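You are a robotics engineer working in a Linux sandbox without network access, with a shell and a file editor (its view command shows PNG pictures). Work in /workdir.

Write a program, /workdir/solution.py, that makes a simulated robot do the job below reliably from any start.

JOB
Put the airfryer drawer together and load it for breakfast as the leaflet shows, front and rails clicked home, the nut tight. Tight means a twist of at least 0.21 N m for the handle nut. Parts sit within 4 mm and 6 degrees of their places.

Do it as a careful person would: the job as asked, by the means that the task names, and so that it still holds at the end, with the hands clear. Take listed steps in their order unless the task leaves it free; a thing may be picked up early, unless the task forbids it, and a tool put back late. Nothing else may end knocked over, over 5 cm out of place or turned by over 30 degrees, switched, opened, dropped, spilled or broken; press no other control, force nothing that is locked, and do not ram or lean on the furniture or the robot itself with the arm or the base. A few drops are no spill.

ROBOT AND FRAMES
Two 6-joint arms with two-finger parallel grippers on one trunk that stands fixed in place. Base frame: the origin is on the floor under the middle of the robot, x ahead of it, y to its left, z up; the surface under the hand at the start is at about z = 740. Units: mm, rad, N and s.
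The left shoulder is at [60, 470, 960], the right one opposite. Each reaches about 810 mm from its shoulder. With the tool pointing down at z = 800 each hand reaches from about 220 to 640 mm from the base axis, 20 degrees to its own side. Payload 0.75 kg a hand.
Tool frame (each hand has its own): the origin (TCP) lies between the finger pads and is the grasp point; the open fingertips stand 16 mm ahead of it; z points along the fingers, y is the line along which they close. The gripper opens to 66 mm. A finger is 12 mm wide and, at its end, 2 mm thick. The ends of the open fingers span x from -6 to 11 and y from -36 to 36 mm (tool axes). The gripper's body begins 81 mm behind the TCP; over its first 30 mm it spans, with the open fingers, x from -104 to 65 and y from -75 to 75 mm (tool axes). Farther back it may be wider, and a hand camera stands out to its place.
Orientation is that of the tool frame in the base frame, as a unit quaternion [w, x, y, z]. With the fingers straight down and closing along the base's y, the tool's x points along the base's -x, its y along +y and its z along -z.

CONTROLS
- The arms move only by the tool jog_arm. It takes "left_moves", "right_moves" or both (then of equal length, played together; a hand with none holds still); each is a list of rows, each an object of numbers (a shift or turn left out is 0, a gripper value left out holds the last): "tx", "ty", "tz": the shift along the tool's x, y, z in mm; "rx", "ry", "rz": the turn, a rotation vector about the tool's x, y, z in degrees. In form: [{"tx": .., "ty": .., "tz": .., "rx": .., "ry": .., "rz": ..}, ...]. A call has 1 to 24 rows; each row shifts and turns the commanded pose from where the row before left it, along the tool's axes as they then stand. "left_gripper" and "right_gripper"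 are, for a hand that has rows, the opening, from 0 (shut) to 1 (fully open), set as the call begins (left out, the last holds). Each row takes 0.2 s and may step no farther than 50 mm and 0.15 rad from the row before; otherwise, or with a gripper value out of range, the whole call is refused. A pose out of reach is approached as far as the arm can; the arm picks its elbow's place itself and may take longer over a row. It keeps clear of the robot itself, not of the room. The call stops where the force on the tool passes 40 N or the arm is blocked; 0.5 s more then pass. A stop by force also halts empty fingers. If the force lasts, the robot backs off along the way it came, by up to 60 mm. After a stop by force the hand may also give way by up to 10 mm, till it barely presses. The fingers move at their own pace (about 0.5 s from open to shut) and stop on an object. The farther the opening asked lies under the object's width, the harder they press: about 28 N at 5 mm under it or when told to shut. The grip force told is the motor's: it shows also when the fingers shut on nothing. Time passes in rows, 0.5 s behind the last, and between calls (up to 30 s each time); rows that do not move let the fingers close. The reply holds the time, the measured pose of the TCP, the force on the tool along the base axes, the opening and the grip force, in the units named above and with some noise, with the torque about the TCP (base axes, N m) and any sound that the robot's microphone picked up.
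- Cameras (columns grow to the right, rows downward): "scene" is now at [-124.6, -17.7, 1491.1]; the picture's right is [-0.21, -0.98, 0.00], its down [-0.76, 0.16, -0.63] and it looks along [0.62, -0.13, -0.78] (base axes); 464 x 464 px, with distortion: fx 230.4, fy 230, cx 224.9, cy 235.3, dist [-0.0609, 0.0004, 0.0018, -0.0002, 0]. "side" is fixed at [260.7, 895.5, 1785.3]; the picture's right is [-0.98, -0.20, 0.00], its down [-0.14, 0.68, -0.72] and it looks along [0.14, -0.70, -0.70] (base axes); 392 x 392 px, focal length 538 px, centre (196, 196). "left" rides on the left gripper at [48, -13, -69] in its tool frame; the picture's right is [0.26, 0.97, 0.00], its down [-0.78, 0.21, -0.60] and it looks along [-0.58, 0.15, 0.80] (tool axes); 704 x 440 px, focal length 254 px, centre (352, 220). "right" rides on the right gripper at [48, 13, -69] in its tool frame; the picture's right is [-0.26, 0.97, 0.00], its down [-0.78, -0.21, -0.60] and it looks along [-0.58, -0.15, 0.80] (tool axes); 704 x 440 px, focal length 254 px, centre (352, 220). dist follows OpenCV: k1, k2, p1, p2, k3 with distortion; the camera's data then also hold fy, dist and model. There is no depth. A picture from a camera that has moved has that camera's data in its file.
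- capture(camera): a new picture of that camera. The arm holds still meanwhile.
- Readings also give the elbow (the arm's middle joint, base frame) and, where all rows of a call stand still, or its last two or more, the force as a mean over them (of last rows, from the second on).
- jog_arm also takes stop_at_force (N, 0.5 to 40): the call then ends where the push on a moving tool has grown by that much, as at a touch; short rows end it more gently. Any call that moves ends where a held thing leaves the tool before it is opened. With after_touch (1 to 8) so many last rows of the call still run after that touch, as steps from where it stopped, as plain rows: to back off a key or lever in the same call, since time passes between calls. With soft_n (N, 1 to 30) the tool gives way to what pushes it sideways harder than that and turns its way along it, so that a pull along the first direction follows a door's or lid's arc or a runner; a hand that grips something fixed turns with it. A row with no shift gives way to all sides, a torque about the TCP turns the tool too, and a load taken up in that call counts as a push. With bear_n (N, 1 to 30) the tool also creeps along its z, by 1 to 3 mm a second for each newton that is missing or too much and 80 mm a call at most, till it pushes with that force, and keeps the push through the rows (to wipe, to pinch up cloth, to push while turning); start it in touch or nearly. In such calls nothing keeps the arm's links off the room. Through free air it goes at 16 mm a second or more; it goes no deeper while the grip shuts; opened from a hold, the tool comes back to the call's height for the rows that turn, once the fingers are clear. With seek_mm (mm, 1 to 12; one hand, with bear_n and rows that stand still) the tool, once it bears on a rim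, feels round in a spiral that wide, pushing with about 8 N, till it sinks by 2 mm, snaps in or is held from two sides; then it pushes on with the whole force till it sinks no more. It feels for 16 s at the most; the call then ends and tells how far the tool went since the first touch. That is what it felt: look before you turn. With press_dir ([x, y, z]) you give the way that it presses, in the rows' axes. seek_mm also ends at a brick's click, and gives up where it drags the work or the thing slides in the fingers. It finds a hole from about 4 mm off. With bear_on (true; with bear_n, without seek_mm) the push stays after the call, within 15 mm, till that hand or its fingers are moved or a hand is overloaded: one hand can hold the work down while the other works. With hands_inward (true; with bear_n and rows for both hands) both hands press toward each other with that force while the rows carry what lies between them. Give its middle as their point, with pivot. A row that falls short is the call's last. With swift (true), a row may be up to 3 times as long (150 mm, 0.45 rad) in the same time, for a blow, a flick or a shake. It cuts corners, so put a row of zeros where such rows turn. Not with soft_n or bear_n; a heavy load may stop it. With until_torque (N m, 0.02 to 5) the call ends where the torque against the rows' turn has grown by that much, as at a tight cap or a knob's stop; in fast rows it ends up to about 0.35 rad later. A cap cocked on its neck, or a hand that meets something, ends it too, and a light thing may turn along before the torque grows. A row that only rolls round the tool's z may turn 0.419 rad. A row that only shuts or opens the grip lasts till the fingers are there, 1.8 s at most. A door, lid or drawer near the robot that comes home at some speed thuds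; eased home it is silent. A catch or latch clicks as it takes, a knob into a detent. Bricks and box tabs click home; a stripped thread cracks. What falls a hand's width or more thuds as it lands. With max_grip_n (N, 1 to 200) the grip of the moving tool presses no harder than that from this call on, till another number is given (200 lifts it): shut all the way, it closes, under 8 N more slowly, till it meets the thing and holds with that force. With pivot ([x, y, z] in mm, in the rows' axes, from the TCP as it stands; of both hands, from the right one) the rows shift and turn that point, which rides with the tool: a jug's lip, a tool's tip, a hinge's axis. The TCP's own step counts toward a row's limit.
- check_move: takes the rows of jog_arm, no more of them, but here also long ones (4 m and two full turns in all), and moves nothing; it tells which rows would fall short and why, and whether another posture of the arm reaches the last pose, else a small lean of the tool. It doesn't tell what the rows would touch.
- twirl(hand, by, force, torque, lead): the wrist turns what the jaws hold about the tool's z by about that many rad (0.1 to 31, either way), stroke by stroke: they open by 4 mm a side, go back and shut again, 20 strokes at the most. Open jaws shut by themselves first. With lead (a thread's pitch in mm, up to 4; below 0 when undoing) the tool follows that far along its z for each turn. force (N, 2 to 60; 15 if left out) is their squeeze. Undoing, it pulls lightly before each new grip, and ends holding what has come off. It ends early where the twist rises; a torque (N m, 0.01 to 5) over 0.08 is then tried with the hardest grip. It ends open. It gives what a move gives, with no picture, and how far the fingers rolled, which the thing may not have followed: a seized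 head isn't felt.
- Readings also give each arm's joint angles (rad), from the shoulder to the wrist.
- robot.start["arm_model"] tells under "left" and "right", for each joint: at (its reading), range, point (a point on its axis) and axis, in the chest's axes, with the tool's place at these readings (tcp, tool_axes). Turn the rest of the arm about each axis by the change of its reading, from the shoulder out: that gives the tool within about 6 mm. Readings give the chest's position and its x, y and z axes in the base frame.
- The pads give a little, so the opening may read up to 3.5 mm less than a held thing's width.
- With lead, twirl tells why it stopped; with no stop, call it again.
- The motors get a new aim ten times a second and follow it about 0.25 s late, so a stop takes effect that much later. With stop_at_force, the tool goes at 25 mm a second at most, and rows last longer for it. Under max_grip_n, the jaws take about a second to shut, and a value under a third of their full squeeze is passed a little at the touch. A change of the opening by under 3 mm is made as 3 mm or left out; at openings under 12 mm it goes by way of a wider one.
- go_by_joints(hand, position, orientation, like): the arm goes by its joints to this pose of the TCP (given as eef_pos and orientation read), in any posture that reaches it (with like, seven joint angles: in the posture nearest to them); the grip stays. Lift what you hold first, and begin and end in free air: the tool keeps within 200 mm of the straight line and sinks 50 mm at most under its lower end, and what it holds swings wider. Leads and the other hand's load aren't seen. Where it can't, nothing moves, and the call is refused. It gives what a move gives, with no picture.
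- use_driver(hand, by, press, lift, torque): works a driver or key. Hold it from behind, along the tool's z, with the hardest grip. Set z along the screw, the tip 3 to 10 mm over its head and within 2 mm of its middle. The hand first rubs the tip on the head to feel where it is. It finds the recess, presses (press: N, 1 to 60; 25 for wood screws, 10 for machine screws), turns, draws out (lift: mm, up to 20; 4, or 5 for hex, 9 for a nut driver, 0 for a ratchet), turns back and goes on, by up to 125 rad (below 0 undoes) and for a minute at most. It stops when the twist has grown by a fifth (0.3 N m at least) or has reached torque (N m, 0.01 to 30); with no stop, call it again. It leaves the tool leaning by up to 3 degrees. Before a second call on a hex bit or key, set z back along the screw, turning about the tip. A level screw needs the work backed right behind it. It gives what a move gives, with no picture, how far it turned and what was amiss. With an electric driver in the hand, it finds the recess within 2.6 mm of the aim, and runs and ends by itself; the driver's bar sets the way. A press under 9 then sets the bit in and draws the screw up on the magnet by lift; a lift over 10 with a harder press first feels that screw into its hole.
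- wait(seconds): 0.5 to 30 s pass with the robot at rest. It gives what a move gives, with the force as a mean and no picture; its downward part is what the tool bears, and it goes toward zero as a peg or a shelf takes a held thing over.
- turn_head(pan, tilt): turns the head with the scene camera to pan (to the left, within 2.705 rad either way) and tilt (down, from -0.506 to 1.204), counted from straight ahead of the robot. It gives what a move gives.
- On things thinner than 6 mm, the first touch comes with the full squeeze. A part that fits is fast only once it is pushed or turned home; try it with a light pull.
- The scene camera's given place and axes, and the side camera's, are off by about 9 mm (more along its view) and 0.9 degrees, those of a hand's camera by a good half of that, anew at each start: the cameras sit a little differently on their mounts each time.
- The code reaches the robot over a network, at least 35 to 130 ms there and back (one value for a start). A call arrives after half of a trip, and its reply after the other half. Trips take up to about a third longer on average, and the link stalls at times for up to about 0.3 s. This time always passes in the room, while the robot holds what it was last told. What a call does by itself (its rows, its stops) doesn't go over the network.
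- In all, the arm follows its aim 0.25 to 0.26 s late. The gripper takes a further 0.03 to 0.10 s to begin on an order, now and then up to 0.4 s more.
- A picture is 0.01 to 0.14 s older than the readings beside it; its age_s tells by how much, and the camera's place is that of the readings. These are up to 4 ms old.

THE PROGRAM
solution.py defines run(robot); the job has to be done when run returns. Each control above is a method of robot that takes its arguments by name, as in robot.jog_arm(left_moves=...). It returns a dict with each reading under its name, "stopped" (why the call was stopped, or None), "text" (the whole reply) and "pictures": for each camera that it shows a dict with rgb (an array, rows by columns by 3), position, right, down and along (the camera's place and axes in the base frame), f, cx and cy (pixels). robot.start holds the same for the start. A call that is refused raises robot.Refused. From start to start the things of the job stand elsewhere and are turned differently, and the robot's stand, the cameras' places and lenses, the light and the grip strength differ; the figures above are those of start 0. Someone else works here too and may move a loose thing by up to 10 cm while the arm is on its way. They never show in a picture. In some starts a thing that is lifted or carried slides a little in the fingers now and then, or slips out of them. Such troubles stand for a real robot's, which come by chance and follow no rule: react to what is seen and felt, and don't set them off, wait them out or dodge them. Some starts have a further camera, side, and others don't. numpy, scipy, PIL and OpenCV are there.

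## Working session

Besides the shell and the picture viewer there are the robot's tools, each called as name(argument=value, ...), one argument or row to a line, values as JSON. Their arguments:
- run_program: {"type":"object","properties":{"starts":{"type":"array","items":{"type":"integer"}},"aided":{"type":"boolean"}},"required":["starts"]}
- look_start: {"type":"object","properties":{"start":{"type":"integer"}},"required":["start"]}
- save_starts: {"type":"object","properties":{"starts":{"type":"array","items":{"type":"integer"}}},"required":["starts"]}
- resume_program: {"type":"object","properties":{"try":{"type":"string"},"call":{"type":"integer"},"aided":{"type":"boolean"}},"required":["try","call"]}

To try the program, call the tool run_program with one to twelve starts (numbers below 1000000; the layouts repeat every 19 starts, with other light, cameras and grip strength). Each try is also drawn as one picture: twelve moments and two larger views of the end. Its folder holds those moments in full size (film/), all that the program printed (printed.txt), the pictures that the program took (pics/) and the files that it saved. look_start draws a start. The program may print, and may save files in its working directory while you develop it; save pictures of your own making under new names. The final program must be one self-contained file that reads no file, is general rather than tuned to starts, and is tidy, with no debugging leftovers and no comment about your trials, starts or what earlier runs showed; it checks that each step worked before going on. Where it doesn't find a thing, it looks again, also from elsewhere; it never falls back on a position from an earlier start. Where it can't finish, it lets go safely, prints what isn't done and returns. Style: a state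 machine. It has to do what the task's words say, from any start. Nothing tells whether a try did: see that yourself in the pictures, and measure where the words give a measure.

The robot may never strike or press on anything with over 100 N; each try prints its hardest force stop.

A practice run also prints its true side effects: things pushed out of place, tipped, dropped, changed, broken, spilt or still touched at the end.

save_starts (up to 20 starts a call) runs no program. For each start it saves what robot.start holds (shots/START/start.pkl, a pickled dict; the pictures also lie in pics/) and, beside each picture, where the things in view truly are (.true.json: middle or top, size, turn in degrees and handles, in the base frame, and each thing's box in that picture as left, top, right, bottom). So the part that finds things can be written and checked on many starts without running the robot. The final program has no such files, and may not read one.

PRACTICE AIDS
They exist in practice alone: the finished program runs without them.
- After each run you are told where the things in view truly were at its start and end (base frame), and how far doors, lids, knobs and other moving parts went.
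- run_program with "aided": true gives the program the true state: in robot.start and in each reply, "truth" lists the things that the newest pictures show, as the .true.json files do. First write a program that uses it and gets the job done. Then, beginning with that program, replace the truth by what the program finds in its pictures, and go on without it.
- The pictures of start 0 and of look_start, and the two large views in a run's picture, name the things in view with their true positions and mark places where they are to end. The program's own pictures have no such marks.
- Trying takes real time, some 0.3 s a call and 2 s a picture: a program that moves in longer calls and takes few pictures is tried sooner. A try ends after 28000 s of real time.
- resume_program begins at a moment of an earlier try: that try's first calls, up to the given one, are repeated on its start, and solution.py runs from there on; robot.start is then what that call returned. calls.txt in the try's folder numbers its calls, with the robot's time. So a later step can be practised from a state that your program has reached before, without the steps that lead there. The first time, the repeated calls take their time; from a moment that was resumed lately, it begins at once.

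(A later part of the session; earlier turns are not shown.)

```bash
cd /workdir; cat src/e_world.py src/h_find.py
```

```text
# ---------------------------------------------------------------- what is known: one Kalman filter over arms, cameras and parts

CENTRE = np.array([450., 0., 800.])


def spread(shift, turn):
    """Standard deviations of a nudge: mm and degrees, each as one number or three."""
    return np.r_[np.broadcast_to(shift, 3), np.broadcast_to(turn, 3) * DEG]


def hinged(sigma, lever):
    """The errors of a pose whose origin lies at lever from the point about which it may have turned."""
    return np.block([[np.eye(3), -skew(lever)], [np.zeros((3, 3)), np.eye(3)]]) * sigma


def twist(origin, R=np.eye(3)):
    """Turns a nudge about origin, along the axes R, into the same motion about CENTRE along the base's axes."""
    return np.block([[R, skew(origin - CENTRE) @ R], [np.zeros((3, 3)), R]])


class Filter:
    """The errors of all frames as one vector, and its covariance."""

    def __init__(self):
        self.x, self.P = np.zeros(0), np.zeros((0, 0))

    def claim(self, sigma):
        n = len(self.x)
        self.x, self.P = np.pad(self.x, (0, len(sigma))), np.pad(self.P, (0, len(sigma)))
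        block = slice(n, len(self.x))
        self.reset(block, sigma)
        return block

    def reset(self, block, sigma):
        self.x[block] = self.P[block] = self.P[:, block] = 0
        self.loosen(block, sigma)

    def loosen(self, block, sigma):
        """sigma holds standard deviations, or is a matrix with one independent error in each column."""
        self.P[block, block] += sigma @ sigma.T if np.ndim(sigma) == 2 else np.diag(np.square(sigma))

    def fade(self, block, keep, sigma):
        self.x[block] *= keep
        self.P[block] *= keep
        self.P[:, block] *= keep
        self.loosen(block, sigma * np.sqrt(1 - keep ** 2))


class Frame:
    """A pose that is fixed, within some error, in its parent's frame or else in the room."""

    def __init__(self, known, T, sigma, parent=None):
        self.known, self.block = known, known.claim(sigma)
        self.nominal, self.parent = T, parent

    def put(self, T, sigma, parent=None):
        self.nominal, self.parent = T, parent
        self.known.reset(self.block, sigma)

    def loosen(self, sigma):
        self.known.loosen(self.block, sigma)

    @property
    def local(self):
        return nudge(self.nominal, self.known.x[self.block])

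    @property
    def T(self):
        return self.parent.T @ self.local if self.parent else self.local

    def rides_on(self, other):
        return self.parent is other or (isinstance(self.parent, Frame) and self.parent.rides_on(other))

    @property
    def carried(self):
        return isinstance(self.parent, Hand) or (self.parent is not None and self.parent.carried)

    def motion(self):
        """How the frame moves about CENTRE with each entry of the filter's vector."""
        G = self.parent.motion() if self.parent else np.zeros((6, len(self.known.x)))
        G[:, self.block] += twist(self.T[:3, 3], self.parent.T[:3, :3] if self.parent else np.eye(3))
        return G


class Camera(Frame):
    white = np.full(3, 150.)


class Hand:
    """Where an arm's tool truly is: its joints have offsets and give under their load, and a rest changes as it moves."""

    DRIFT = spread(2.2, .45)

    def __init__(self, known, arm):
        self.known, self.arm, self.last, self.parent = known, arm, arm.q, None
        self.held, self.grasp, self.sightings, self.shunned = None, None, 0, []
        self.offset = known.claim(np.array([1.2, 1.5, 1.5, 2.2, 2.2, 2.8]) * DEG)
        self.give = known.claim(np.array([.02, .5, .4, .3, .4, .2]) * DEG)
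        self.drift = known.claim(self.DRIFT)
        right, down = [-.256 * arm.sign, .9667, 0], [-.7757, -.2054 * arm.sign, -.5967]
        self.mount = pose((47.8, 12.6 * arm.sign, -69.3), square_up(np.c_[right, down, np.cross(right, down)]))
        self.camera = Camera(known, self.mount, spread(5., .4), self)

    def see(self, C):
        """Takes the arm's present place from its camera's, whose offset from the tool's reading it learns meanwhile."""
        if self.arm.fresh:
            self.sightings += 1
            self.mount = blend(self.mount, inv(self.arm.forward(self.arm.q)) @ C, 1 / min(self.sightings, 30))
        self.arm.q, self.arm.fresh = self.arm.solve(C @ inv(self.mount)), False

    def load(self, q):
        """Each joint's load by the arm's weight, about 1 at the most."""
        T, axes, points = self.arm.chain(q)
        weight = apply(T, (-5, 0, -100))
        return np.sum(np.cross(weight - points, -UP) * axes, 1) / [500, 500, 400, 100, 100, 10]

    def error(self, q):
        return self.known.x[self.offset] + self.known.x[self.give] * self.load(q)

    def pose_at(self, q):
        return nudge(self.arm.forward(q + self.error(q)), self.known.x[self.drift])

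    def joints_for(self, T, near=None):
        """The readings at which the tool is truly at T."""
        q = self.arm.solve(nudge(T, -self.known.x[self.drift]), near)
        return q - self.error(q)

    @property
    def T(self):
        return self.pose_at(self.arm.q)

    def motion(self):
        T, axes, points = self.arm.chain(self.arm.q)
        G = np.zeros((6, len(self.known.x)))
        G[:, self.offset] = np.c_[np.cross(axes, CENTRE - points), axes].T
        G[:, self.give] = G[:, self.offset] * self.load(self.arm.q)
        G[:, self.drift] = twist(T[:3, 3])
        return G

    def loosen(self, sigma):
        self.known.loosen(self.drift, sigma)

    def catch_up(self, unsure=0.):
        """Forgets some of the changing error, by how far the joints have gone and by what else has happened."""
        gone = np.linalg.norm((self.arm.q - self.last) * [1, 1, 1, 1, 1, .5])
        self.known.fade(self.drift, np.exp(-gone ** 2 / 2 - gone / 12 - unsure - .003), self.DRIFT)
        self.last = self.arm.q

    def misgivings(self, T):
        """How much each of many poses is like those at which the hand has met trouble."""
        return sum(np.exp(-np.sum(np.square((T - bad)[..., :3, :] / [.7, .7, .7, 70]), (-1, -2))) for bad in self.shunned)

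    def bodies(self, T=None, width=None):
        """The shapes of the hand and their poses."""
        T, width = self.T if T is None else T, self.arm.width if width is None else width
        return hand_bodies(T, width) + [(FOREARM_SHAPE, self.arm.forearm(T))]


class Thing(Frame):
    """A part, or the board."""

    def __init__(self, known, kind, colour):
        super().__init__(known, np.eye(4), np.zeros(6))
        self.kind, self.colour, self.shape, self.found = KINDS[kind], colour, KINDS[kind].shape, False
        self.name, self.best, self.votes = f'{colour} {kind}' if kind == 'mould' else kind, None, 0.
        self.seat, self.came_from = None, None
        self.seated = self.fast = self.doubted = False
        self.detours = self.misses = self.searches = self.shifts = self.stuck = 0

    @property
    def middle(self):
        return apply(self.T, self.kind.middle)

    def put(self, T, sigma, parent=None):
        super().put(T, sigma, parent)
        self.found = True

    def turn_like(self, T):
        """Of the poses in which it looks the same, takes the one nearest to T."""
        step, axis, period = inv(self.T) @ T, self.kind.axis, self.kind.period
        if axis is None:
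            turn = rz(period * round(yaw_of(step) / period))
        else:
            turn = rot(axis * (rotvec(step[:3, :3]) @ axis))
        self.nominal = self.nominal @ pose(R=turn)


class Seat:
    """Where a part belongs on its base, how far above that place it first meets the base, and under which height it
    has found its way in.

    Some parts are pushed home with a force, and for some the hand may feel about for the way in. Before it is
    lined up, a part waits a little aside of its entry, and over it."""

    def __init__(self, base, place, entry, caught, push=0., feel=0., aside=0., over=22., play=1.2):
        self.base, self.local = base, pose(place)
        self.entry, self.caught, self.push, self.feel = entry, caught, push, feel
        self.waiting, self.play, self.costs = pose((aside, 0, entry + over)), play, None

    @property
    def T(self):
        return self.base.T @ self.local

    @property
    def goal(self):
        """The place once the base is exactly in its own."""
        return self.base.seat.goal @ self.local if self.base.seat else self.T

    def height(self, part):
        return (inv(self.T) @ part.T)[2, 3]

    def on(self, pan_pose):
        return (self.base.seat.on(pan_pose) if self.base.seat else pan_pose) @ self.local
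# ---------------------------------------------------------------- following and finding things in pictures

FAIR, SURE = .58, .73
HALF_TURN = pose(R=rz(np.pi))


def nudged(poses, d):
    """Many poses, each with its own nudge."""
    out = np.array(np.broadcast_to(poses, (len(d), 4, 4)))
    out[:, :3, :3] = Rotation.from_rotvec(d[:, 3:]).as_matrix() @ out[:, :3, :3]
    out[:, :3, 3] += d[:, :3]
    return out


def distinct(points, scores, apart, most):
    """The indices of the best few that lie apart from each other; points has a row of numbers for each."""
    order, chosen = np.argsort(-scores), []
    while len(order) and len(chosen) < most:
        chosen.append(order[0])
        order = order[np.linalg.norm(points[order] - points[order[0]], axis=1) > apart]
    return np.array(chosen, int)


def best_fit(known, picture, edges, starts, doubt):
    """Fits from each of several starts, and keeps the fit with the most support."""
    before, results = (known.x, known.P), []
    for start in starts:
        known.x, known.P = before[0].copy(), before[1].copy()
        support = fit(known, picture, edges, start, doubt)
        results.append((sum(support[f] * edges[f].weight.sum() for f in edges), known.x, known.P, support))
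    _, known.x, known.P, support = max(results, key=lambda result: result[0])
    return support


def acquire(world, picture, edges):
    """Fits edges that may be far off, all by the same motion: many such motions are tried first."""
    known, C = world.known, picture.camera.T
    G = next(iter(edges)).motion() - picture.camera.motion()
    S = G @ known.P @ G.T + np.diag(spread(.01, .001) ** 2)
    root = np.linalg.cholesky(S)
    room = Edges.joined([e.moved(pose(-CENTRE) @ frame.T) for frame, e in edges.items()]).thinned(90)
    draws = world.rng.normal(size=(4000, 6)) * 1.2
    for blur, step in ((9, .45), (6, .3), (4, .2), (3, .12), (2, 0)):
        scores = picture.match(room, inv(C) @ nudged(pose(CENTRE), draws @ root.T), blur) - .004 * np.sum(draws ** 2, 1)
        best = draws[distinct(draws, scores, .8, 25 if step else 3)]
        draws = np.vstack([best, np.repeat(best, 60, 0) + world.rng.normal(size=(60 * len(best), 6)) * step])
    return best_fit(known, picture, edges, [known.x + known.P @ G.T @ np.linalg.solve(S, root @ d) for d in best], 2.5)


def regain(world, picture, root, sigma, enough=1.):
    """Seeks a part or a hand that may have shifted by sigma, with all that rides on it, unless it has enough support.
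    Keeps the new fit if that is the better one, and tells the support."""
    def in_view():
        edges = {thing: world.in_view(picture, thing) for thing in world.things if thing is root or thing.rides_on(root)}
        return {thing: e for thing, e in edges.items() if e.weight.sum() > 6}

    def mean(support):
        return sum(support[thing] * e.weight.sum() for thing, e in edges.items()) / max(1, sum(e.weight.sum() for e in edges.values()))

    known, edges = world.known, in_view()
    before, old = (known.x.copy(), known.P.copy()), mean({thing: support_of(picture, thing, e) for thing, e in edges.items()})
    if not edges or old > enough:
        return old
    root.loosen(sigma)
    acquire(world, picture, edges)
    edges = in_view()
    new = mean(fit(known, picture, edges, doubt=1.5)) if edges else 0.
    if new < old + .06:
        known.x, known.P = before
    return max(old, new)


def support_of(picture, frame, edges):
    return float(np.average(Trace(picture, frame, edges, 3).pull(np.zeros(len(edges)), .8)[1], weights=edges.weight))


def track(world, picture):
    """Fits all that a picture should show, and tells the support for each such thing. If they don't fit well,
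    it tries what comes of doubting the camera's place."""
    known, results = world.known, []
    before = known.x.copy(), known.P.copy()
    for doubted in (False, True):
        if doubted:
            known.x, known.P = before
            picture.camera.parent.loosen(spread(7., 1.5))
        seen = register(world, picture)
        loose = [sighting for thing, sighting in seen.items() if not thing.carried]
        evidence, amount = sum(each.evidence for each in loose), sum(each.amount for each in loose)
        results.append((evidence - doubted * (4 + .03 * amount), known.x, known.P, seen))
        if evidence >= .27 * amount or picture.camera.parent is None:
            break
    _, known.x, known.P, seen = max(results, key=lambda result: result[0])
    return seen


def register(world, picture):
    def in_view():
        edges = {thing: world.in_view(picture, thing) for thing in world.things}
        return {thing: e for thing, e in edges.items() if e.weight.sum() > 6}

    known, edges = world.known, in_view()
    loose = {thing: e for thing, e in edges.items() if not thing.carried}
    if not loose or min(Trace(picture, thing, e).doubt(known.P) for thing, e in loose.items()) < 3.5:
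        return settle_on(known, picture, edges, None)
    before = known.x.copy(), known.P.copy()
    acquire(world, picture, loose)
    start, edges = known.x, in_view()
    known.x, known.P = before
    return settle_on(known, picture, edges, 2., start)


def settle_on(known, picture, edges, doubt, start=None):
    """Fits edges, leaving out the things that get no support."""
    before, seen = (known.x.copy(), known.P.copy()), {}
    while edges:
        support = fit(known, picture, edges, start, doubt)
        seen.update({thing: Sighting(share, edges[thing].weight.sum()) for thing, share in support.items()})
        if min(support.values()) > .4:
            break
        known.x, known.P = before[0].copy(), before[1].copy()
        edges = {thing: e for thing, e in edges.items() if support[thing] > .4}
    return seen


class Sighting:
    """What share of a thing's edges a picture bore out, and how much edge there was to see."""

    def __init__(self, share, amount):
        self.share, self.amount, self.evidence = share, amount, (share - .45) * amount


def on_top(world, kind, rest, x, y, yaw):
    """The poses of a part that lies at these places: on the board, on the table, or across the board's edge."""
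    n, B = len(x), world.board.T
    poses = nudged(rest, np.c_[np.zeros((n, 5)), yaw])
    poses[:, :3, 3] = Rotation.from_rotvec(np.outer(yaw, UP)).apply(rest[:3, 3]) + np.c_[x, y, np.full(n, BOARD_TOP)]
    local = apply(inv(B), np.c_[x, y, np.full(n, BOARD_TOP)])[:, :2]
    axis = np.argmax(np.abs(local) - BOARD_HALF, 1)
    beyond = np.max(np.abs(local) - BOARD_HALF, 1)
    out = B[:3, axis].T * np.sign(local[np.arange(n), axis])[:, None]
    corners = apply(rest, kind.shape.all)
    foot = Rotation.from_rotvec(np.outer(-yaw, UP)).apply(out) @ corners[corners[:, 2] < 3].T
    step = BOARD_TOP - TABLE_TOP
    across = (beyond > 0) & (beyond + foot.min(1) < 0)
    tilt = np.where(across, np.arcsin(step / np.maximum(beyond + foot.max(1), 2 * step)), 0)
    hinge = np.c_[x, y, np.full(n, BOARD_TOP)] - out * beyond[:, None]
    turn = Rotation.from_rotvec(np.cross(UP, out) * tilt[:, None])
    poses[:, :3, :3], poses[:, :3, 3] = turn.as_matrix() @ poses[:, :3, :3], hinge + turn.apply(poses[:, :3, 3] - hinge)
    poses[:, 2, 3] -= step * ((beyond > 0) & ~across)
    if kind is KINDS['spit']:
        poses[:, 2, 3] += RACK_RISE * (np.abs(local - RACK_MIDDLE) < RACK_HALF).all(1)
    return poses


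def at_rest(world, part):
    """The pose in which a part comes to stand that is let go upright."""
    x, y, _ = part.middle[:, None]
    return on_top(world, part.kind, part.kind.rests[0][0], x, y, np.array([yaw_of(part.T)]))[0]


def resting_doubt(world, thing, T):
    """How unsure a part's pose is that was just seen or put there; near the board's edge it may be tilted."""
    corners = apply(inv(world.board.T) @ T, thing.shape.all)
    beyond = np.max(np.abs(corners[:, :2]) - BOARD_HALF, 1)
    if beyond.min() < 8 and beyond.max() > -3:
        return spread((4, 4, 2), (*[min(8, 300 / thing.shape.radius)] * 2, 4))
    return spread((4, 4, .3), (.5, .5, 4))


def rate(picture, kind, poses, blur):
    """How well a part matches a picture in each of many poses."""
    seen_as = inv(picture.camera.T) @ poses
    eyes = -np.einsum('nji,nj->ni', seen_as[:, :3, :3], seen_as[:, :3, 3]) - kind.middle
    keys = np.round(np.c_[unit(eyes) * 3.5, 2 * np.log(np.linalg.norm(eyes, axis=1))]).astype(int)
    keys, group = np.unique(keys, axis=0, return_inverse=True)
    scores = np.zeros(len(poses))
    for k, key in enumerate(map(tuple, keys)):
        if key not in kind.shape.views:
            eye = kind.middle + unit(np.add(key[:3], .01)) * np.exp(key[3] / 2)
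            kind.shape.views[key] = edges_of(kind.shape, eye, 100.).thinned(56)
        members = np.flatnonzero(group.ravel() == k)
        scores[members] = picture.match(kind.shape.views[key], seen_as[members], blur)
    return scores


def coloured(picture, thing, poses):
    """Whether most spots of a part are in plain view, and have its colour, in each of many poses."""
    seen_as = inv(picture.camera.T) @ poses
    X = thing.kind.spots @ seen_as[:, :3, :3].transpose(0, 2, 1) + seen_as[:, None, :3, 3]
    uv = picture.project(X)
    free = picture.free(uv) & (X[..., 2] > 30)
    right = picture.shows(thing.colour, uv) & free
    return (free.mean(1) > .55) & (right.sum(1) >= .7 * free.sum(1))


def candidates(world, picture, thing, centre, radius):
    """The few poses within radius of centre in which a part matches a picture best."""
    kind, found = thing.kind, []
    scale = np.linalg.norm(picture.camera.T[:3, 3] - centre) / picture.focal[0]
    step = np.clip(kind.shape.radius / 8, 5, 12) * np.clip(scale, .7, 1.3)
    grid = np.mgrid[-radius:radius + 1:step, -radius:radius + 1:step].reshape(2, -1).T
    grid = grid[np.linalg.norm(grid, axis=1) <= radius] + centre[:2]
    for rest, period in kind.rests:
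        turn = 1.2 * step / kind.shape.radius
        inside = np.c_[grid, np.full(len(grid), BOARD_TOP + apply(rest, kind.spots.mean(0))[2])]
        X = apply(inv(picture.camera.T), inside)
        near = grid[picture.free(picture.project(X)) & (X[:, 2] > 30) & picture.shows(thing.colour, picture.project(X), 3)]
        yaws = np.arange(0, max(period, 1e-3), turn)
        draws = np.c_[np.repeat(near, len(yaws), 0), np.tile(yaws, len(near))]
        for shrink, most in ((.5, 30), (.3, 12), (.15, 6), (0, 3)):
            if not len(draws):
                break
            poses = on_top(world, kind, rest, *draws.T)
            right = coloured(picture, thing, poses)
            draws, poses = draws[right], poses[right]
            if not len(draws):
                break
            scores = rate(picture, kind, poses, max(1.3, 1.3 * shrink * step / scale))
            cycle = draws[:, 2] * 2 * np.pi / max(period, 1e-3) * (period > 0)
            best = distinct(np.c_[draws[:, :2], 30 * np.cos(cycle), 30 * np.sin(cycle)], scores, 1.5 * step, most)
            if not shrink:
                found += [(scores[k], poses[k]) for k in best]
            noise = world.rng.normal(size=(40 * len(best), 3)) * shrink * [step, step, turn * (period > 0)]
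            draws = np.vstack([draws[best], np.repeat(draws[best], 40, 0) + noise])
    found.sort(key=lambda each: -each[0])
    return [T for score, T in found[:4] if score > max(.36, found[0][0] - .2)]


def try_poses(world, picture, thing, poses, least=FAIR, doubt=resting_doubt, parent=None, plain=.55):
    """Fits a part from each of some poses, and keeps the best fit, if that is a good one."""
    known, others = world.known, [other for other in world.things if other not in (thing, world.board) and not other.rides_on(thing)]
    before, results = (known.x.copy(), known.P.copy(), thing.nominal, thing.parent, thing.found), []
    for T in poses:
        thing.put(T if parent is None else inv(parent.T) @ T, doubt(world, thing, T), parent)
        edges = world.in_view(picture, thing)
        whole = edges_of(thing.shape, apply(inv(T), picture.camera.T[:3, 3]), picture.focal[0]).weight.sum()
        if edges.weight.sum() > max(5, plain * whole):
            sighting = Sighting(fit(known, picture, {thing: edges}, doubt=2.5)[thing], edges.weight.sum())
            rivals = [other for other in others if parent is None and gap(thing.shape, thing.T, other.shape, other.T, 0) < -3]
            if sighting.share > least and all(other.best.share < min(SURE, sighting.share) for other in rivals):
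                results.append((sighting, rivals, (known.x.copy(), known.P.copy(), thing.nominal, parent, True)))
        known.x, known.P = before[0].copy(), before[1].copy()
    sighting, rivals, state = max(results, key=lambda result: result[0].evidence, default=(None, [], before))
    known.x, known.P, thing.nominal, thing.parent, thing.found = state
    thing.best = sighting or thing.best
    for other in rivals:
        other.found = False
    return sighting


def find(world, picture, thing, centre, radius, least=FAIR):
    """Searches a picture for a part that lies within radius of centre, and has at least so much support."""
    picture.blind = blind_spots(world, picture, thing)
    poses = candidates(world, picture, thing, centre, radius)
    picture.blind = None
    if thing.votes:
        poses = [T if abs(wrap(yaw_of(T) - yaw_of(thing.T))) < np.pi / 2 else T @ HALF_TURN for T in poses]
    if thing.found and np.linalg.norm(thing.middle[:2] - centre[:2]) < radius:
        poses = [thing.T] + [T for T in poses if not thing.kind.alike(T, thing.T)]
    return try_poses(world, picture, thing, poses, least)


def blind_spots(world, picture, but):
    """The pixels that are taken by the hands and by known parts."""
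    C, mask = picture.camera.T, np.zeros(picture.size[::-1], np.uint8)
    bodies = [(thing.shape, thing.T) for thing in world.parts
              if thing.found and thing is not but and (thing.parent or thing.best.share >= SURE or thing.kind is getattr(but, 'kind', None))]
    for hand in world.hands.values():
        bodies += hand.bodies()[:2 if picture.camera is hand.camera else 4]
    for shape, T in bodies:
        for corners in shape.corners:
            X = apply(inv(C) @ T, corners)
            if X[:, 2].max() > 20:
                X[:, 2] = np.maximum(X[:, 2], 3)
                cv2.fillConvexPoly(mask, cv2.convexHull(np.clip(picture.project(X), -9e3, 9e3).astype(np.int32)), 1)
    return mask > 0


def take_white(world, picture):
    """Tells a picture the colour of the board in it."""
    grid = np.mgrid[-440:441:20, -155:156:20, 0:1].reshape(3, -1).T
    X = apply(inv(picture.camera.T) @ world.board.T, grid)
    picture.blind = blind_spots(world, picture, None)
    uv = picture.project(X)
    colours = picture.colour_at(uv[picture.free(uv) & (X[:, 2] > 30)])
    picture.blind = None
    if len(colours) > 15:
        picture.camera.white = np.median(colours[colours.min(1) >= np.median(colours.min(1))], 0)


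def weigh_ends(world, picture, part):
    """Lets a picture vote on which end of a part has the badge, and turns the part round if the votes are for that."""
    badge, C = part.kind.badge, picture.camera.T
    if badge is None or not part.found or (part is world.pan and world.front.parent is part):
        return
    picture.blind = blind_spots(world, picture, part)
    for vote, T in ((1, part.T), (-1, part.T @ HALF_TURN)):
        X = apply(inv(C) @ T, badge)
        uv = picture.project(X)
        plain = picture.free(uv) & (X[:, 2] > 30)
        if part is world.pan:
            plain &= ~part.shape.hides(apply(HALF_TURN @ inv(T), C[:3, 3]), apply(HALF_TURN, badge), 4.)
        dark = picture.shows('charcoal' if part is world.pan else 'black', uv[plain], int(part is not world.pan))
        part.votes = min(4., part.votes + vote * (2 * dark.sum() - len(dark)) / len(badge))
    picture.blind = None
    if part.votes < 0:
        part.nominal, part.votes = part.nominal @ HALF_TURN, -part.votes


def find_board(world, picture):
    """The board lies across the robot's view, with its rack on the right."""
    known, board = world.known, world.board
    x, y, yaw = (a.ravel() for a in np.mgrid[340:640:10, -340:300:14, -112:-67:2.5])
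    poses = nudged(pose((0, 0, BOARD_TOP)), np.c_[x, y, np.zeros((len(x), 3)), yaw * DEG])
    edges = edges_of(board.shape, np.array([0, -600., 700.]), 100.).thinned(80)
    scores = picture.match(edges, inv(picture.camera.T) @ poses, 3.)
    before, results = (known.x.copy(), known.P.copy()), []
    for k in distinct(np.c_[x, y, 7 * yaw], scores, 30, 6):
        board.put(poses[k], spread((30, 30, .1), (.03, .03, 3)))
        share = fit(known, picture, {board: world.in_view(picture, board)}, doubt=4.)[board]
        results.append((share, known.x, known.P, poses[k]))
        known.x, known.P = before[0].copy(), before[1].copy()
    share, known.x, known.P, board.nominal = max(results, key=lambda result: result[0])
    return share


def take_stock(world, picture, parts):
    """Checks loose parts against a picture, and searches it for those that are missing or in doubt."""
    seen = track(world, picture)
    take_white(world, picture)
    middle = world.board.T[:3, 3] if picture.camera.parent is None else np.r_[picture.camera.T[:2, 3], BOARD_TOP]
    for part in parts:
        if part in seen and seen[part].amount > .8 * part.best.amount:
            if not find(world, picture, part, part.middle, 25) and seen[part].share < .5:
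                part.found = False
        if not part.found or part.best.share < SURE:
            find(world, picture, part, middle, 560, part.best.share + .06 if part.found else FAIR)
    for part in world.parts if picture.camera.parent else [world.pan]:
        weigh_ends(world, picture, part)
```

```bash
cd /workdir; cat src/l_hands.py src/m_job.py
```

```text
# ---------------------------------------------------------------- taking parts and setting them down

STANDOFF, NUT_SWING, NUT_OPENING, NUT_TIGHT, NUT_LIMIT, HANDLE_LEAD = 85., 14 * DEG, 36., .24, .34, 1 * DEG


class Worker(Mover):
    """A hand that takes parts and sets them down, watching them through its camera."""

    def __init__(self, world, hand):
        super().__init__(world, hand)
        self.mate, self.picture, self.seen, self.watching, self.frictions = None, None, {}, False, []

    # looking

    def look(self, thorough=False):
        """Takes a picture and fits all things to it; a loose part that doesn't show where it should is doubted.
        A thorough look first tries whether the pan, or the other hand's load, fits better a little way off."""
        world = self.world
        self.picture = world.take(self.hand)
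        self.seen = track(world, self.picture)
        if thorough:
            regain(world, self.picture, self.mate.hand, spread(6., 1.), .72)
            regain(world, self.picture, world.pan, spread((6., 6., 1.), (.2, .2, 2.)), .7)
            self.seen = track(world, self.picture)
        for thing, sighting in self.seen.items():
            if thing.parent is None and thing is not world.board and sighting.amount > 20:
                thing.doubted = sighting.share < (FAIR if thing.doubted else .3)

    def look_both(self):
        if self.mate.watching:
            self.mate.look(thorough=True)
        self.look(thorough=True)

    def share(self, thing):
        return self.seen[thing].share if thing in self.seen else 0.

    def spot(self, part):
        """Makes sure of a part before the hand; a loose one may have been moved."""
        world = self.world
        self.look()
        if part.parent:
            sure = regain(world, self.picture, part, spread(4., 3.)) > .45
        else:
            take_white(world, self.picture)
            sure = find(world, self.picture, part, part.middle, 120, max(FAIR, self.share(part) + .02)) or self.share(part) > .5
        part.doubted = not sure
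        if not sure:
            raise Trouble(f'the {part.name} is not where it was')
        if not part.carried:
            weigh_ends(world, self.picture, part)

    def park(self):
        self.watching = False
        super().park()

    def watch(self, part, base):
        self.watching = super().watch(part, base)

    # holding

    def pinches(self, grasp):
        return max(1., grasp.width - 5) < self.arm.width < grasp.width + 3

    def check_hold(self, doubt=1.):
        """Makes sure that the part is still in the fingers, and sees how it sits there."""
        hand, part = self.hand, self.hand.held
        lever, before = part.local[:3, 3] - PAD, self.share(part)
        part.loosen(hinged(doubt * spread((1., .3, 1.), (2., 3., 1.)), lever))
        hand.catch_up(.15)
        self.look()
        share = self.share(part)
        if share < max(.62, before - .05):
            share = regain(self.world, self.picture, part, hinged(spread((4., .4, 7.), (4., 10., 2.)), lever))
        if not self.pinches(hand.grasp) or share < .3:
            self.lose_hold()
            raise Trouble(f'the {part.name} has left the fingers')
        part.turn_like(hand.T @ inv(hand.grasp.T))

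    def lose_hold(self):
        part = self.hand.held
        part.put(part.T, spread(4., 4.))
        part.found, part.votes, self.hand.held, self.hand.grasp = False, 0., None, None

    def approach(self, part, grasp, start):
        """Goes before a part that was at start, and tells whether it still is."""
        self.arm.grip(grasp.opening)
        self.travel(backed(start @ grasp.take, STANDOFF))
        self.spot(part)
        part.turn_like(start)
        return apart(part.T, start) < 12

    def close_on(self, part, grasp):
        hand = self.hand
        self.advance(backed(part.T @ grasp.take, 25), 10.)
        self.look()
        if part in self.seen and self.share(part) < .3:
            part.doubted = True
            raise Trouble(f'the {part.name} is no longer before the fingers')
        self.come_to(backed(part.T @ grasp.take, 20), 1.)
        self.advance(part.T @ grasp.take, 5.)
        self.come_to(part.T @ grasp.take, 1.2, 2)
        self.arm.grip(0, grasp.squeeze)
        if not self.pinches(grasp):
            self.arm.grip(grasp.opening)
            part.doubted = True
            raise Trouble(f'the fingers did not get the {part.name}')
        if part.parent is None:
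            part.came_from = at_rest(self.world, part)
        local = inv(hand.T) @ part.T
        point, R = apply(local, grasp.point) * [1, 0, 1], rot(np.cross(local[:3, :3] @ grasp.T[:3, 1], EY)) @ local[:3, :3]
        part.put(pose(point - R @ grasp.point, R), hinged(spread((1.5, .4, 1.5), (2., 3., 1.)), -R @ grasp.point), hand)
        hand.held, hand.grasp, part.seated, part.fast = part, grasp, False, False

    def advance(self, goal, step, settle=True):
        stopped = self.glide(goal, step, settle)
        if stopped:
            raise Trouble(f'the {self.arm.side} hand was stopped: {stopped}')

    def rise(self, or_leave=False):
        """Lifts the held part off what it lies on, or out of its seat. If it doesn't come, it may be left there."""
        part, start = self.hand.held, self.hand.T
        over_seat = (inv(part.seat.T) @ part.T)[:3, 3]
        height = max(30., part.seat.entry + 15 - over_seat[2]) if np.linalg.norm(over_seat[:2]) < 30 else 30.
        stopped = self.glide(lifted(start, height), 6.)
        if stopped and or_leave and self.pinches(self.hand.grasp):
            self.feel_down()
            self.arm.grip(self.hand.grasp.release)
            self.lose_hold()
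            self.world.pan.doubted = True
        if stopped:
            raise Trouble(f'the {self.arm.side} hand was stopped in lifting: {stopped}')
        self.check_hold()

    def drag(self, poses):
        """Slides the held pan through poses in short steps, and leaves off if it strays from them."""
        world, pan = self.world, self.hand.held
        way = [at_rest(world, pan), *poses]
        steps = [blend(A, B, share) for A, B in zip(way, way[1:]) for share in np.linspace(0, 1, int(apart(A, B) / 21) + 2)[1:]]
        for k, T in enumerate(steps + steps[-1:] * 3):
            self.advance(self.towing(T), 7., settle=False)
            lever = pan.local[:3, 3] - PAD
            swivel = np.c_[hinged(spread(1., 1.), lever), hinged(5 * DEG, lever)[:, 3:] @ self.hand.T[2, :3]]
            pan.loosen(swivel)
            self.look()
            regain(world, self.picture, pan, swivel, .7)
            off = apart(at_rest(world, pan), T)
            if off > 24 or (off < 4 and k + 1 >= len(steps)):
                break

    def towing(self, T):
        """The tool's pose that takes the held pan to T. It swivels in the fingers, so they turn ahead by as much if they can."""
        hand, grasp = self.hand, self.hand.grasp
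        swivel = rotvec(hand.T[:3, :3] @ (at_rest(self.world, hand.held) @ grasp.T)[:3, :3].T)[2]
        tools = np.array([lifted(T @ pose(grasp.point, rz(turn)) @ pose(-grasp.point) @ grasp.T, 1.)
                          for turn in np.linspace(np.clip(swivel, -22 * DEG, 22 * DEG), 0, 5)])
        return tools[np.argmax(np.isfinite(strain(hand, tools)))]

    def tool_for(self, T):
        return T @ inv(self.hand.held.local)

    def reaches_seat(self):
        """Whether the arm can bring the part to its seat as it now sits in the fingers."""
        seat = self.hand.held.seat
        tools = [self.tool_for(lifted(seat.T, height)) for height in (0, seat.entry + 5)]
        return all(self.arm.reaches(T, self.hand.joints_for(T)) for T in tools)

    def carry(self, T):
        self.travel(self.tool_for(T))
        self.check_hold(.4)

    def line_up(self, target, within=1.2, tries=3):
        """Brings the held part to a pose that is told anew after each look; tells how far off it stays, its height counting less."""
        part = self.hand.held
        for _ in range(tries):
            self.come_to(self.tool_for(target()), .9 * within, 3)
            if self.mate.watching:
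                self.mate.look()
            self.check_hold(.15)
            off = apart(lifted(part.T, .7 * (target()[2, 3] - part.T[2, 3])), target())
            if off < within:
                break
        return off

    def lower(self, T):
        self.advance(self.tool_for(T), 3., settle=False)

    def sink(self):
        """Lowers the held part into its seat in short steps, until it stays behind. Once it is in, it draws a loose base along."""
        part = self.hand.held
        seat, bias = part.seat, self.arm.bias.copy()
        for height in np.arange(seat.height(part) - 3, -7, -3):
            self.lower(lifted(seat.T if height > seat.entry - 7 else seat.goal, height))
            behind = seat.height(part) - height
            if behind < 1.5:
                bias = self.arm.bias.copy()
            elif behind > 3.5:
                break
        self.arm.bias = bias
        self.touched(.5)

    def press(self, force, **how):
        self.arm.bear(force, self.hand.T[:3, :3].T @ -UP, **how)
        self.touched(1.)

    def perched(self):
        """If the held part is a rail with one end up on a lug of the pan, toward which end it slopes down; else 0."""
        part = self.hand.held
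        offset = inv(part.seat.T) @ part.T
        slope = rotvec(offset[:3, :3])[1] / DEG
        return np.sign(slope) * (part in self.world.rails and offset[2, 3] > 2 and abs(slope) > .7)

    def edge_over(self):
        """Takes the weight off a perched rail, and slides it until its low end bears against the other lug."""
        rail, way, bias = self.hand.held, self.perched(), self.arm.bias.copy()
        offset = inv(rail.seat.T) @ rail.T
        steps = [pose((along, 0, 3.), offset[:3, :3]) for along in np.linspace(offset[0, 3], 6 * way, 4)]
        for step in steps + [pose((5 * way, 0, 1.)), pose((4 * way, 0, -1.))]:
            self.lower(rail.seat.T @ step)
            self.arm.bias = bias.copy()
        self.touched(1.)

    def holds_fast(self):
        """Pulls lightly at the held part, and tells whether the pan comes along. If so, it sets them down again."""
        world, part, start, bias = self.world, self.hand.held, self.hand.T, self.arm.bias.copy()
        self.mate.watch(part, world.pan)
        self.look_both()
        self.glide(lifted(start, 15), 4.)
        self.arm.bias = bias.copy()
        watcher = self.mate if self.mate.watching else self
        regain(world, world.take(watcher.hand), world.pan, spread((3., 3., 7.), (2.5, 2.5, 1.)))
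        fast = abs(part.seat.height(part)) < 5.5
        if fast:
            self.glide(start, 4.)
            self.arm.bias = bias
        world.pan.put(at_rest(world, world.pan), resting_doubt(world, world.pan, world.pan.T))
        self.look_both()
        return fast

    def touched(self, share):
        """The held part has borne on its base, which may have given way; looks how they stand now."""
        world, base = self.world, self.hand.held.seat.base
        world.pan.loosen(share * spread((3., 3., 0), (0, 0, 1.5)))
        if base is world.plate:
            base.loosen(spread((2., 2., 0), (0, 0, 1.)))
            for mould in world.moulds:
                if mould.parent is base:
                    mould.loosen(spread((.7, .7, 0), 0))
        self.check_hold()
        if self.mate.watching:
            self.mate.look(thorough=True)

    def feel_down(self):
        """Lowers the held part until it meets something."""
        part = self.hand.held
        self.glide(lifted(self.hand.T, TABLE_TOP - apply(part.T, part.shape.all)[:, 2].min()), 4., False, stop_at_force=8.)

    def let_go(self):
        """Opens the fingers as far as they have room, and tells where the part was then."""
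        hand, grasp = self.hand, self.hand.grasp
        T, near = hand.held.T, self.world.obstacles(but=[hand])
        widths = np.arange(min(OPEN, grasp.width + (18 if grasp.inside else 30)), grasp.release, -3)
        self.arm.grip(next((width for width in widths if all(
            self.world.clear(hand_bodies(backed(hand.T, way), width), near, 3.) for way in (0, 25, 50))), grasp.release))
        hand.held = hand.grasp = None
        hand.catch_up(.1)
        return T

    def put_down(self):
        """Leaves the held part standing where it is. The front tips easily, so it is let go by steps."""
        part = self.hand.held
        for spare in (4, 8, 12) if part is self.world.front else ():
            self.arm.grip(self.hand.grasp.width + spare)
        self.let_go()
        T = at_rest(self.world, part)
        part.put(T, resting_doubt(self.world, part, T))
        self.withdraw()

    def withdraw(self, way=60.):
        self.glide(backed(self.hand.T, way), 10.)

    # turning the nut

    def centre_on_nut(self, way):
        """Looks at the nut, and puts the open fingers about it for a stroke."""
        world = self.world
        world.pan.loosen(spread((1.5, 1.5, .1), (.1, .1, .7)))
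        world.nut.loosen(spread((.15, .15, .7), .3))
        world.handle.loosen(spread((.1, .1, .4), (.4, .8, 1.5)))
        self.look()
        if self.share(world.nut) < .55 and regain(world, self.picture, world.nut, spread((1.5, 1.5, 3.), 1.)) < .3:
            raise Trouble('the nut is not between the fingers')
        self.come_to(self.nut_grip(way), 1.)

    def nut_grip(self, way):
        nut = self.world.nut
        return nut_grips(pose(nut.T[:3, 3], nut.seat.T[:3, :3]))[way] @ pose(R=rz(-NUT_SWING))

    def stroke(self, way, firm):
        """Turns the nut by one short stroke, and tells the twist that it bore. A light stroke slips on a nut that is down."""
        arm, swing = self.arm, 2 * NUT_SWING
        stopped = arm.roll(0, 200., 4, swing, 10, until_torque=NUT_LIMIT) if firm else arm.roll(0, 15., 5, swing, 2)
        if stopped:
            arm.grip(NUT_OPENING)
            self.centre_on_nut(way)
            return NUT_LIMIT * ('torque' in stopped)
        twist = arm.twist
        if arm.roll(NUT_OPENING, 200., 2, -swing, 2):
            raise Trouble('the fingers caught beside the nut')
        self.frictions.append(-arm.twist)
        return twist - np.mean(self.frictions)

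    def stroke_back(self):
        for width, swing in ((NUT_OPENING, 2 * NUT_SWING), (0, -2 * NUT_SWING), (NUT_OPENING, 0)):
            if self.arm.roll(width, 200., 4, swing, 4):
                raise Trouble('the fingers caught in undoing the nut')

    def draw_straight(self, grasp):
        """Shuts the fingers about the end of the handle where that should be, a little ahead as the nut will take it along."""
        world, handle = self.world, self.world.handle

        def turn():
            return handle.T @ pose(R=rz(HANDLE_LEAD - yaw_of(handle.local))) @ inv(handle.T)

        self.advance(backed(turn() @ handle.T @ grasp.T, 20), 10.)
        self.advance(turn() @ handle.T @ grasp.T, 5.)
< truncated lines 326-473 >
...k = False, part.stuck + 1
            raise Trouble(f'there is no way to put the {part.name} in')
        return self.fetch

    def think_again(self):
        """Plans anew for a part that is still held after some trouble; if it keeps missing, it is taken afresh."""
        world, part = self.world, self.holder.hand.held
        fitting = self.arranged and part is self.next_part() and part.misses < MOST_MISSES
        self.plan = plan_fitting(world, part) if fitting else None
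        self.plan = self.plan or plan_clearing(world, part, [world.pan.T] if self.arranged else self.way)
        if self.plan is None:
            raise Trouble(f'there is no place for the {part.name}')
        return self.deliver

    def arrange(self):
        """Clears the way of the pan, and drags it to where both hands can work in it. A part that it hems in is freed first."""
        world = self.world
        hemmed = [part for part in self.loose_parts() if part.stuck == 1 and close_by(world.pan, part) and self.drags < MOST_DRAGS]
        self.way, blockers = plan_drag(world, self.fixed, self.reluctance, *hemmed[:1])
        self.reluctance = FIRST_DRAG
        if blockers:
            plans = (plan_clearing(world, part, self.way) for part in blockers if part.detours < 3)
            self.plan = next(filter(None, plans), None)
            if self.plan:
                return self.fetch
            blockers[0].stuck += 1
            if blockers[0].stuck > 1:
                self.fixed.append(blockers[0])
            return self.arrange
        if len(self.way) > 1 and self.drags < MOST_DRAGS:
            return self.drag
        if hemmed:
            hemmed[0].stuck += 1
            return self.arrange
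        self.arranged, self.fixed = True, [world.board]
        world.share_out()
        return self.decide

    def drag(self):
        pan = self.world.pan
        hand, grasp, poses = plan_pull(self.world, self.way)
        worker = self.active = self.workers[hand]
        worker.mate.park()
        self.drags += 1
        if worker.approach(pan, grasp, pan.T) and not self.wanted():
            worker.close_on(pan, grasp)
            worker.drag(poses)
            worker.put_down()
            pan.doubted = True
        return self.decide

    # taking a part to its place

    def fetch(self):
        plan, worker = self.plan, self.workers[self.plan.hand]
        worker.mate.park()
        if not worker.approach(plan.part, plan.grasp, plan.start):
            return self.decide
        self.active = worker
        part, seat = plan.part, plan.part.seat
        nearly_home = plan.final and not plan.second and part.parent and apart(part.T, seat.T) < 12 and seat.height(part) < 4.5
        worker.close_on(part, plan.grasp)
        self.world.rig.clicked = False
        if nearly_home and seat.push:
            worker.mate.watch(part, seat.base)
            worker.look_both()
            return self.push_home
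        if nearly_home and not seat.feel:
            return self.set_right
        worker.rise()
        return self.deliver

    def deliver(self):
        self.active = self.holder
        return self.hand_over if self.plan.second else self.fit_in if self.plan.final else self.set_down

    def hand_over(self):
        plan, giver = self.plan, self.holder
        taker = giver.mate
        taker.park()
        giver.carry(plan.meeting)
        self.active = taker
        taker.approach(plan.part, plan.second, plan.part.T)
        taker.close_on(plan.part, plan.second)
        giver.arm.grip(giver.hand.grasp.opening)
        giver.hand.held = giver.hand.grasp = plan.second = None
        plan.hand = taker.hand
        giver.withdraw(45.)
        giver.park()
        taker.check_hold()
        return self.deliver

    def set_down(self):
        """The front is top-heavy toward its boss, so it is set down leaning a little the other way."""
        worker, part = self.holder, self.plan.part
        target = self.plan.target @ pose(R=ry(-2 * DEG * (part is self.world.front)))
        worker.carry(lifted(target, 25))
        worker.line_up(lambda: lifted(target, 10), 3., 2)
        worker.lower(lifted(target, -1.5))
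        worker.put_down()
        part.detours, part.misses, part.stuck = part.detours + 1, 0, 0
        worker.spot(part)
        return self.decide

    def fit_in(self):
        """Brings the held part over its seat, with the other hand's camera on it where its own doesn't show enough."""
        world, worker, part = self.world, self.holder, self.plan.part
        seat = part.seat
        part.misses += 1
        if worker.reaches_seat():
            worker.carry(seat.T @ seat.waiting)
        if not worker.reaches_seat():
            part.misses = MOST_MISSES
            raise Trouble(f'the seat is out of reach as the {part.name} is held')
        if part is world.front or vagueness(world, worker.picture, part, seat.base) > seat.play + .1:
            worker.mate.watch(part, seat.base)
            worker.look_both()
        if world.pan.doubted:
            raise Trouble('the pan is not where it was')
        self.pecks = 0
        return self.insert

    def insert(self):
        """Lines the part up and lowers it into its seat. If it is held up, it tries again, and at last feels for the way in."""
        worker, part = self.holder, self.plan.part
        seat = part.seat
        self.pecks += 1
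        for height in np.arange(seat.entry + 5, 20, -25) if seat.entry > 40 else (seat.entry + 5,):
            if worker.line_up(lambda: lifted(seat.T, height), seat.play) > 4:
                raise Trouble(f'the {part.name} does not come into line with its seat')
        self.world.rig.clicked = False
        worker.sink()
        if seat.height(part) > seat.caught and seat.feel and self.pecks > 1:
            worker.press(seat.push or 6., seek_mm=seat.feel)
        if seat.height(part) < seat.caught:
            return self.push_home if seat.push else self.release
        if self.pecks >= MOST_PECKS:
            raise Trouble(f'the {part.name} does not find the way into its seat')
        worker.advance(lifted(worker.hand.T, seat.entry + 4 - seat.height(part)), 4.)
        return self.insert

    def push_home(self):
        """Presses the part until it clicks. If no click is heard, a light pull tells whether it is fast all the same.
        The fingers would slide on a rail's sides in a harder push; for that it is taken anew by its comb."""
        world, worker, part = self.world, self.holder, self.plan.part
        bears = worker.hand.grasp.bears
        sliding = part in world.rails and not bears
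        for harder in (0.,) if sliding else (0., 3., 5.):
            for _ in range(1 + sliding):
                if not world.rig.clicked and worker.perched():
                    worker.edge_over()
            if not world.rig.clicked:
                worker.press(part.seat.push + harder + 6 * bears)
        if not world.rig.clicked and sliding and not worker.perched():
            part.seat.costs = part.seat.costs + [8 * (not grasp.bears) for grasp in GRASPS['rail']]
            return self.release
        part.fast = world.rig.clicked or (not sliding and worker.holds_fast())
        if not part.fast:
            raise Trouble(f'the {part.name} did not click home')
        return self.release

    def set_right(self):
        """Shifts a part that lies in its seat, but askew."""
        worker, part = self.holder, self.plan.part
        part.shifts += 1
        worker.check_hold()
        worker.line_up(lambda: lifted(part.seat.goal, 2.), 1.)
        worker.sink()
        return self.release

    def release(self):
        worker, part = self.holder, self.plan.part
        seat, T = part.seat, worker.let_go()
        local, sigma = (seat.local, spread(.3, .3)) if part.fast else (inv(seat.base.T) @ T, spread(1.5, 2.))
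        if seat.base is self.world.front:
            local[:2, 3], sigma[:2] = seat.local[:2, 3], .5
        part.put(local, sigma, seat.base)
        worker.withdraw()
        return self.check

    def check(self):
        """Sees whether the part sits in its place, now that the hand is off it. The moulds may have shifted the plate."""
        world, worker, part = self.world, self.workers[self.plan.hand], self.plan.part
        worker.look_both()
        if worker.share(part) < .5:
            worker.spot(part)
        part.seated = self.sits(part)
        if not part.seated:
            raise Trouble(f'the {part.name} does not sit in its place')
        if part in world.moulds and all(mould.seated for mould in world.moulds):
            world.plate.seated = False
            world.plate.seated = self.sits(world.plate)
        return self.decide

    def sits(self, part):
        """The handle droops until its nut is tight, and the nut begins above its place. The plate counts with its moulds."""
        world = self.world
        if part.seat.push:
            return part.fast
        part.turn_like(part.seat.T)
        shift = part.middle - apply(part.seat.T, part.kind.middle)
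        turn = np.linalg.norm(rotvec((inv(part.seat.T) @ part.T)[:3, :3])) / DEG
        if part in (world.handle, world.nut):
            return np.linalg.norm(shift) < 8 and turn < 12
        riders = [mould.middle - mould.seat.goal[:3, 3] for mould in world.moulds if mould.parent is part and mould.seated]
        limit = min(3.8, 2.4 + .5 * part.shifts + .6 * part.seated)
        return max(np.hypot(*each[:2]) for each in [shift] + riders) < limit and abs(shift[2]) < 4.5 and turn < 5

    # the nut

    def reach_nut(self):
        """Puts the fingers of the hand that is best placed about the nut."""
        grips = nut_grips(self.world.nut.seat.T)
        options = [(cost, worker, way) for hand, worker in self.workers.items() for way, cost in enumerate(strain(hand, grips))]
        _, worker, way = min(options, key=lambda option: option[0])
        self.active, self.nut_way, self.twists = worker, way, []
        worker.mate.park()
        worker.arm.grip(NUT_OPENING)
        worker.travel(backed(worker.nut_grip(way), 45))
        worker.look()
        worker.come_to(backed(worker.nut_grip(way), 25), 1.)
        worker.advance(worker.nut_grip(way), 5.)
        return self.run_down

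    def run_down(self):
        """Runs the nut down with light strokes; a firm one after every few tells whether it is down."""
        worker, way, nut = self.active, self.nut_way, self.world.nut
        worker.centre_on_nut(way)
        twists = [worker.stroke(way, firm) for firm in (False, False, False, False, True)]
        self.strokes += len(twists)
        down = nut.seat.height(nut) < -2.5 and (twists[-1] > .15 or np.median(twists) > .1)
        if down and abs(yaw_of(self.world.handle.local)) > ASKEW and self.straightenings < MOST_STRAIGHTENINGS:
            return self.slacken
        return self.pull_up if down or self.strokes > MOST_STROKES - 40 else self.run_down

    def slacken(self):
        """Frees a handle that the nut has dragged askew."""
        self.straightenings += 1
        for _ in range(3):
            self.active.centre_on_nut(self.nut_way)
            self.active.stroke_back()
        self.active.withdraw()
        return self.straighten

    def straighten(self):
        handle = self.world.handle
        options = [(cost + grasp.cost, worker, grasp) for hand, worker in self.workers.items()
                   for cost, grasp in zip(takes(self.world, handle, hand)[0], GRASPS['handle']) if grasp in HANDLE_END]
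        cost, worker, grasp = min(options, key=lambda option: option[0])
        if np.isfinite(cost):
            self.active = worker
            worker.mate.park()
            worker.approach(handle, grasp, handle.T)
            worker.draw_straight(grasp)
        return self.decide

    def pull_up(self):
        """Goes on with firm strokes until the nut has borne its twist in a row of them."""
        worker, world = self.active, self.world
        worker.centre_on_nut(self.nut_way)
        self.twists.append(worker.stroke(self.nut_way, True))
        self.strokes += 1
        world.nut_tight = len(self.twists) >= 14 and np.median(self.twists[-7:]) > NUT_TIGHT
        if not world.nut_tight and self.strokes < MOST_STROKES:
            return self.pull_up
        worker.withdraw()
        self.arranged, self.reluctance = False, SECOND_DRAG - 2
        return self.decide

    # the end, and trouble

    def inspect(self):
        """Looks over the loaded drawer from above, and takes up again what doesn't sit in its place."""
        world = self.world
        worker = self.nearest(world.pan.middle)[0]
        worker.mate.park()
        self.inspections += 1
        for spit in world.spits:
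            spit.loosen(spread((1., 3., .5), .5))
        if worker.face(world.pan.middle, 300):
            worker.look(thorough=True)
            for part in (world.plate, *world.moulds, *world.spits):
                if part in worker.seen and worker.seen[part].amount > 25:
                    part.doubted = worker.share(part) < .4
                    part.seated = self.sits(part) and not part.doubted
        return self.decide if self.next_part() and self.inspections < 4 else self.finish

    def recover(self):
        """Gets the hands clear of whatever they were at; a part that is still held stays so."""
        for worker in self.workers.values():
            if worker is self.active or (self.active and worker.watching):
                worker.hand.shunned.append(worker.hand.T)
        self.active = None
        for worker in self.workers.values():
            hand = worker.hand
            if hand.held is self.world.pan:
                worker.put_down()
                self.world.pan.doubted = True
            elif hand.held:
                worker.check_hold()
                worker.rise(or_leave=True)
            elif not self.world.clear(hand.bodies(), self.world.obstacles(but=[hand]), 25):
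                worker.withdraw(50.)
        return self.decide

    def finish(self):
        """Sets down what is still held, takes the hands clear, and tells what isn't done."""
        world = self.world
        for worker in self.workers.values():
            if worker.hand.held:
                with contextlib.suppress(Trouble):
                    self.plan = plan_clearing(world, worker.hand.held, [world.pan.T])
                    if self.plan and not self.plan.second:
                        self.set_down()
            with contextlib.suppress(Trouble):
                if worker.hand.held:
                    worker.feel_down()
                    worker.put_down()
                worker.park()
        left = [part.name for part in world.leaflet if not part.seated] + ['tightening the nut'] * (not world.nut_tight)
        print('Not done: ' + ', '.join(left) if left else 'The drawer is put together and loaded.')
        return None


def run(robot):
    job = Job(robot)
    while job.state:
        job.step()
```

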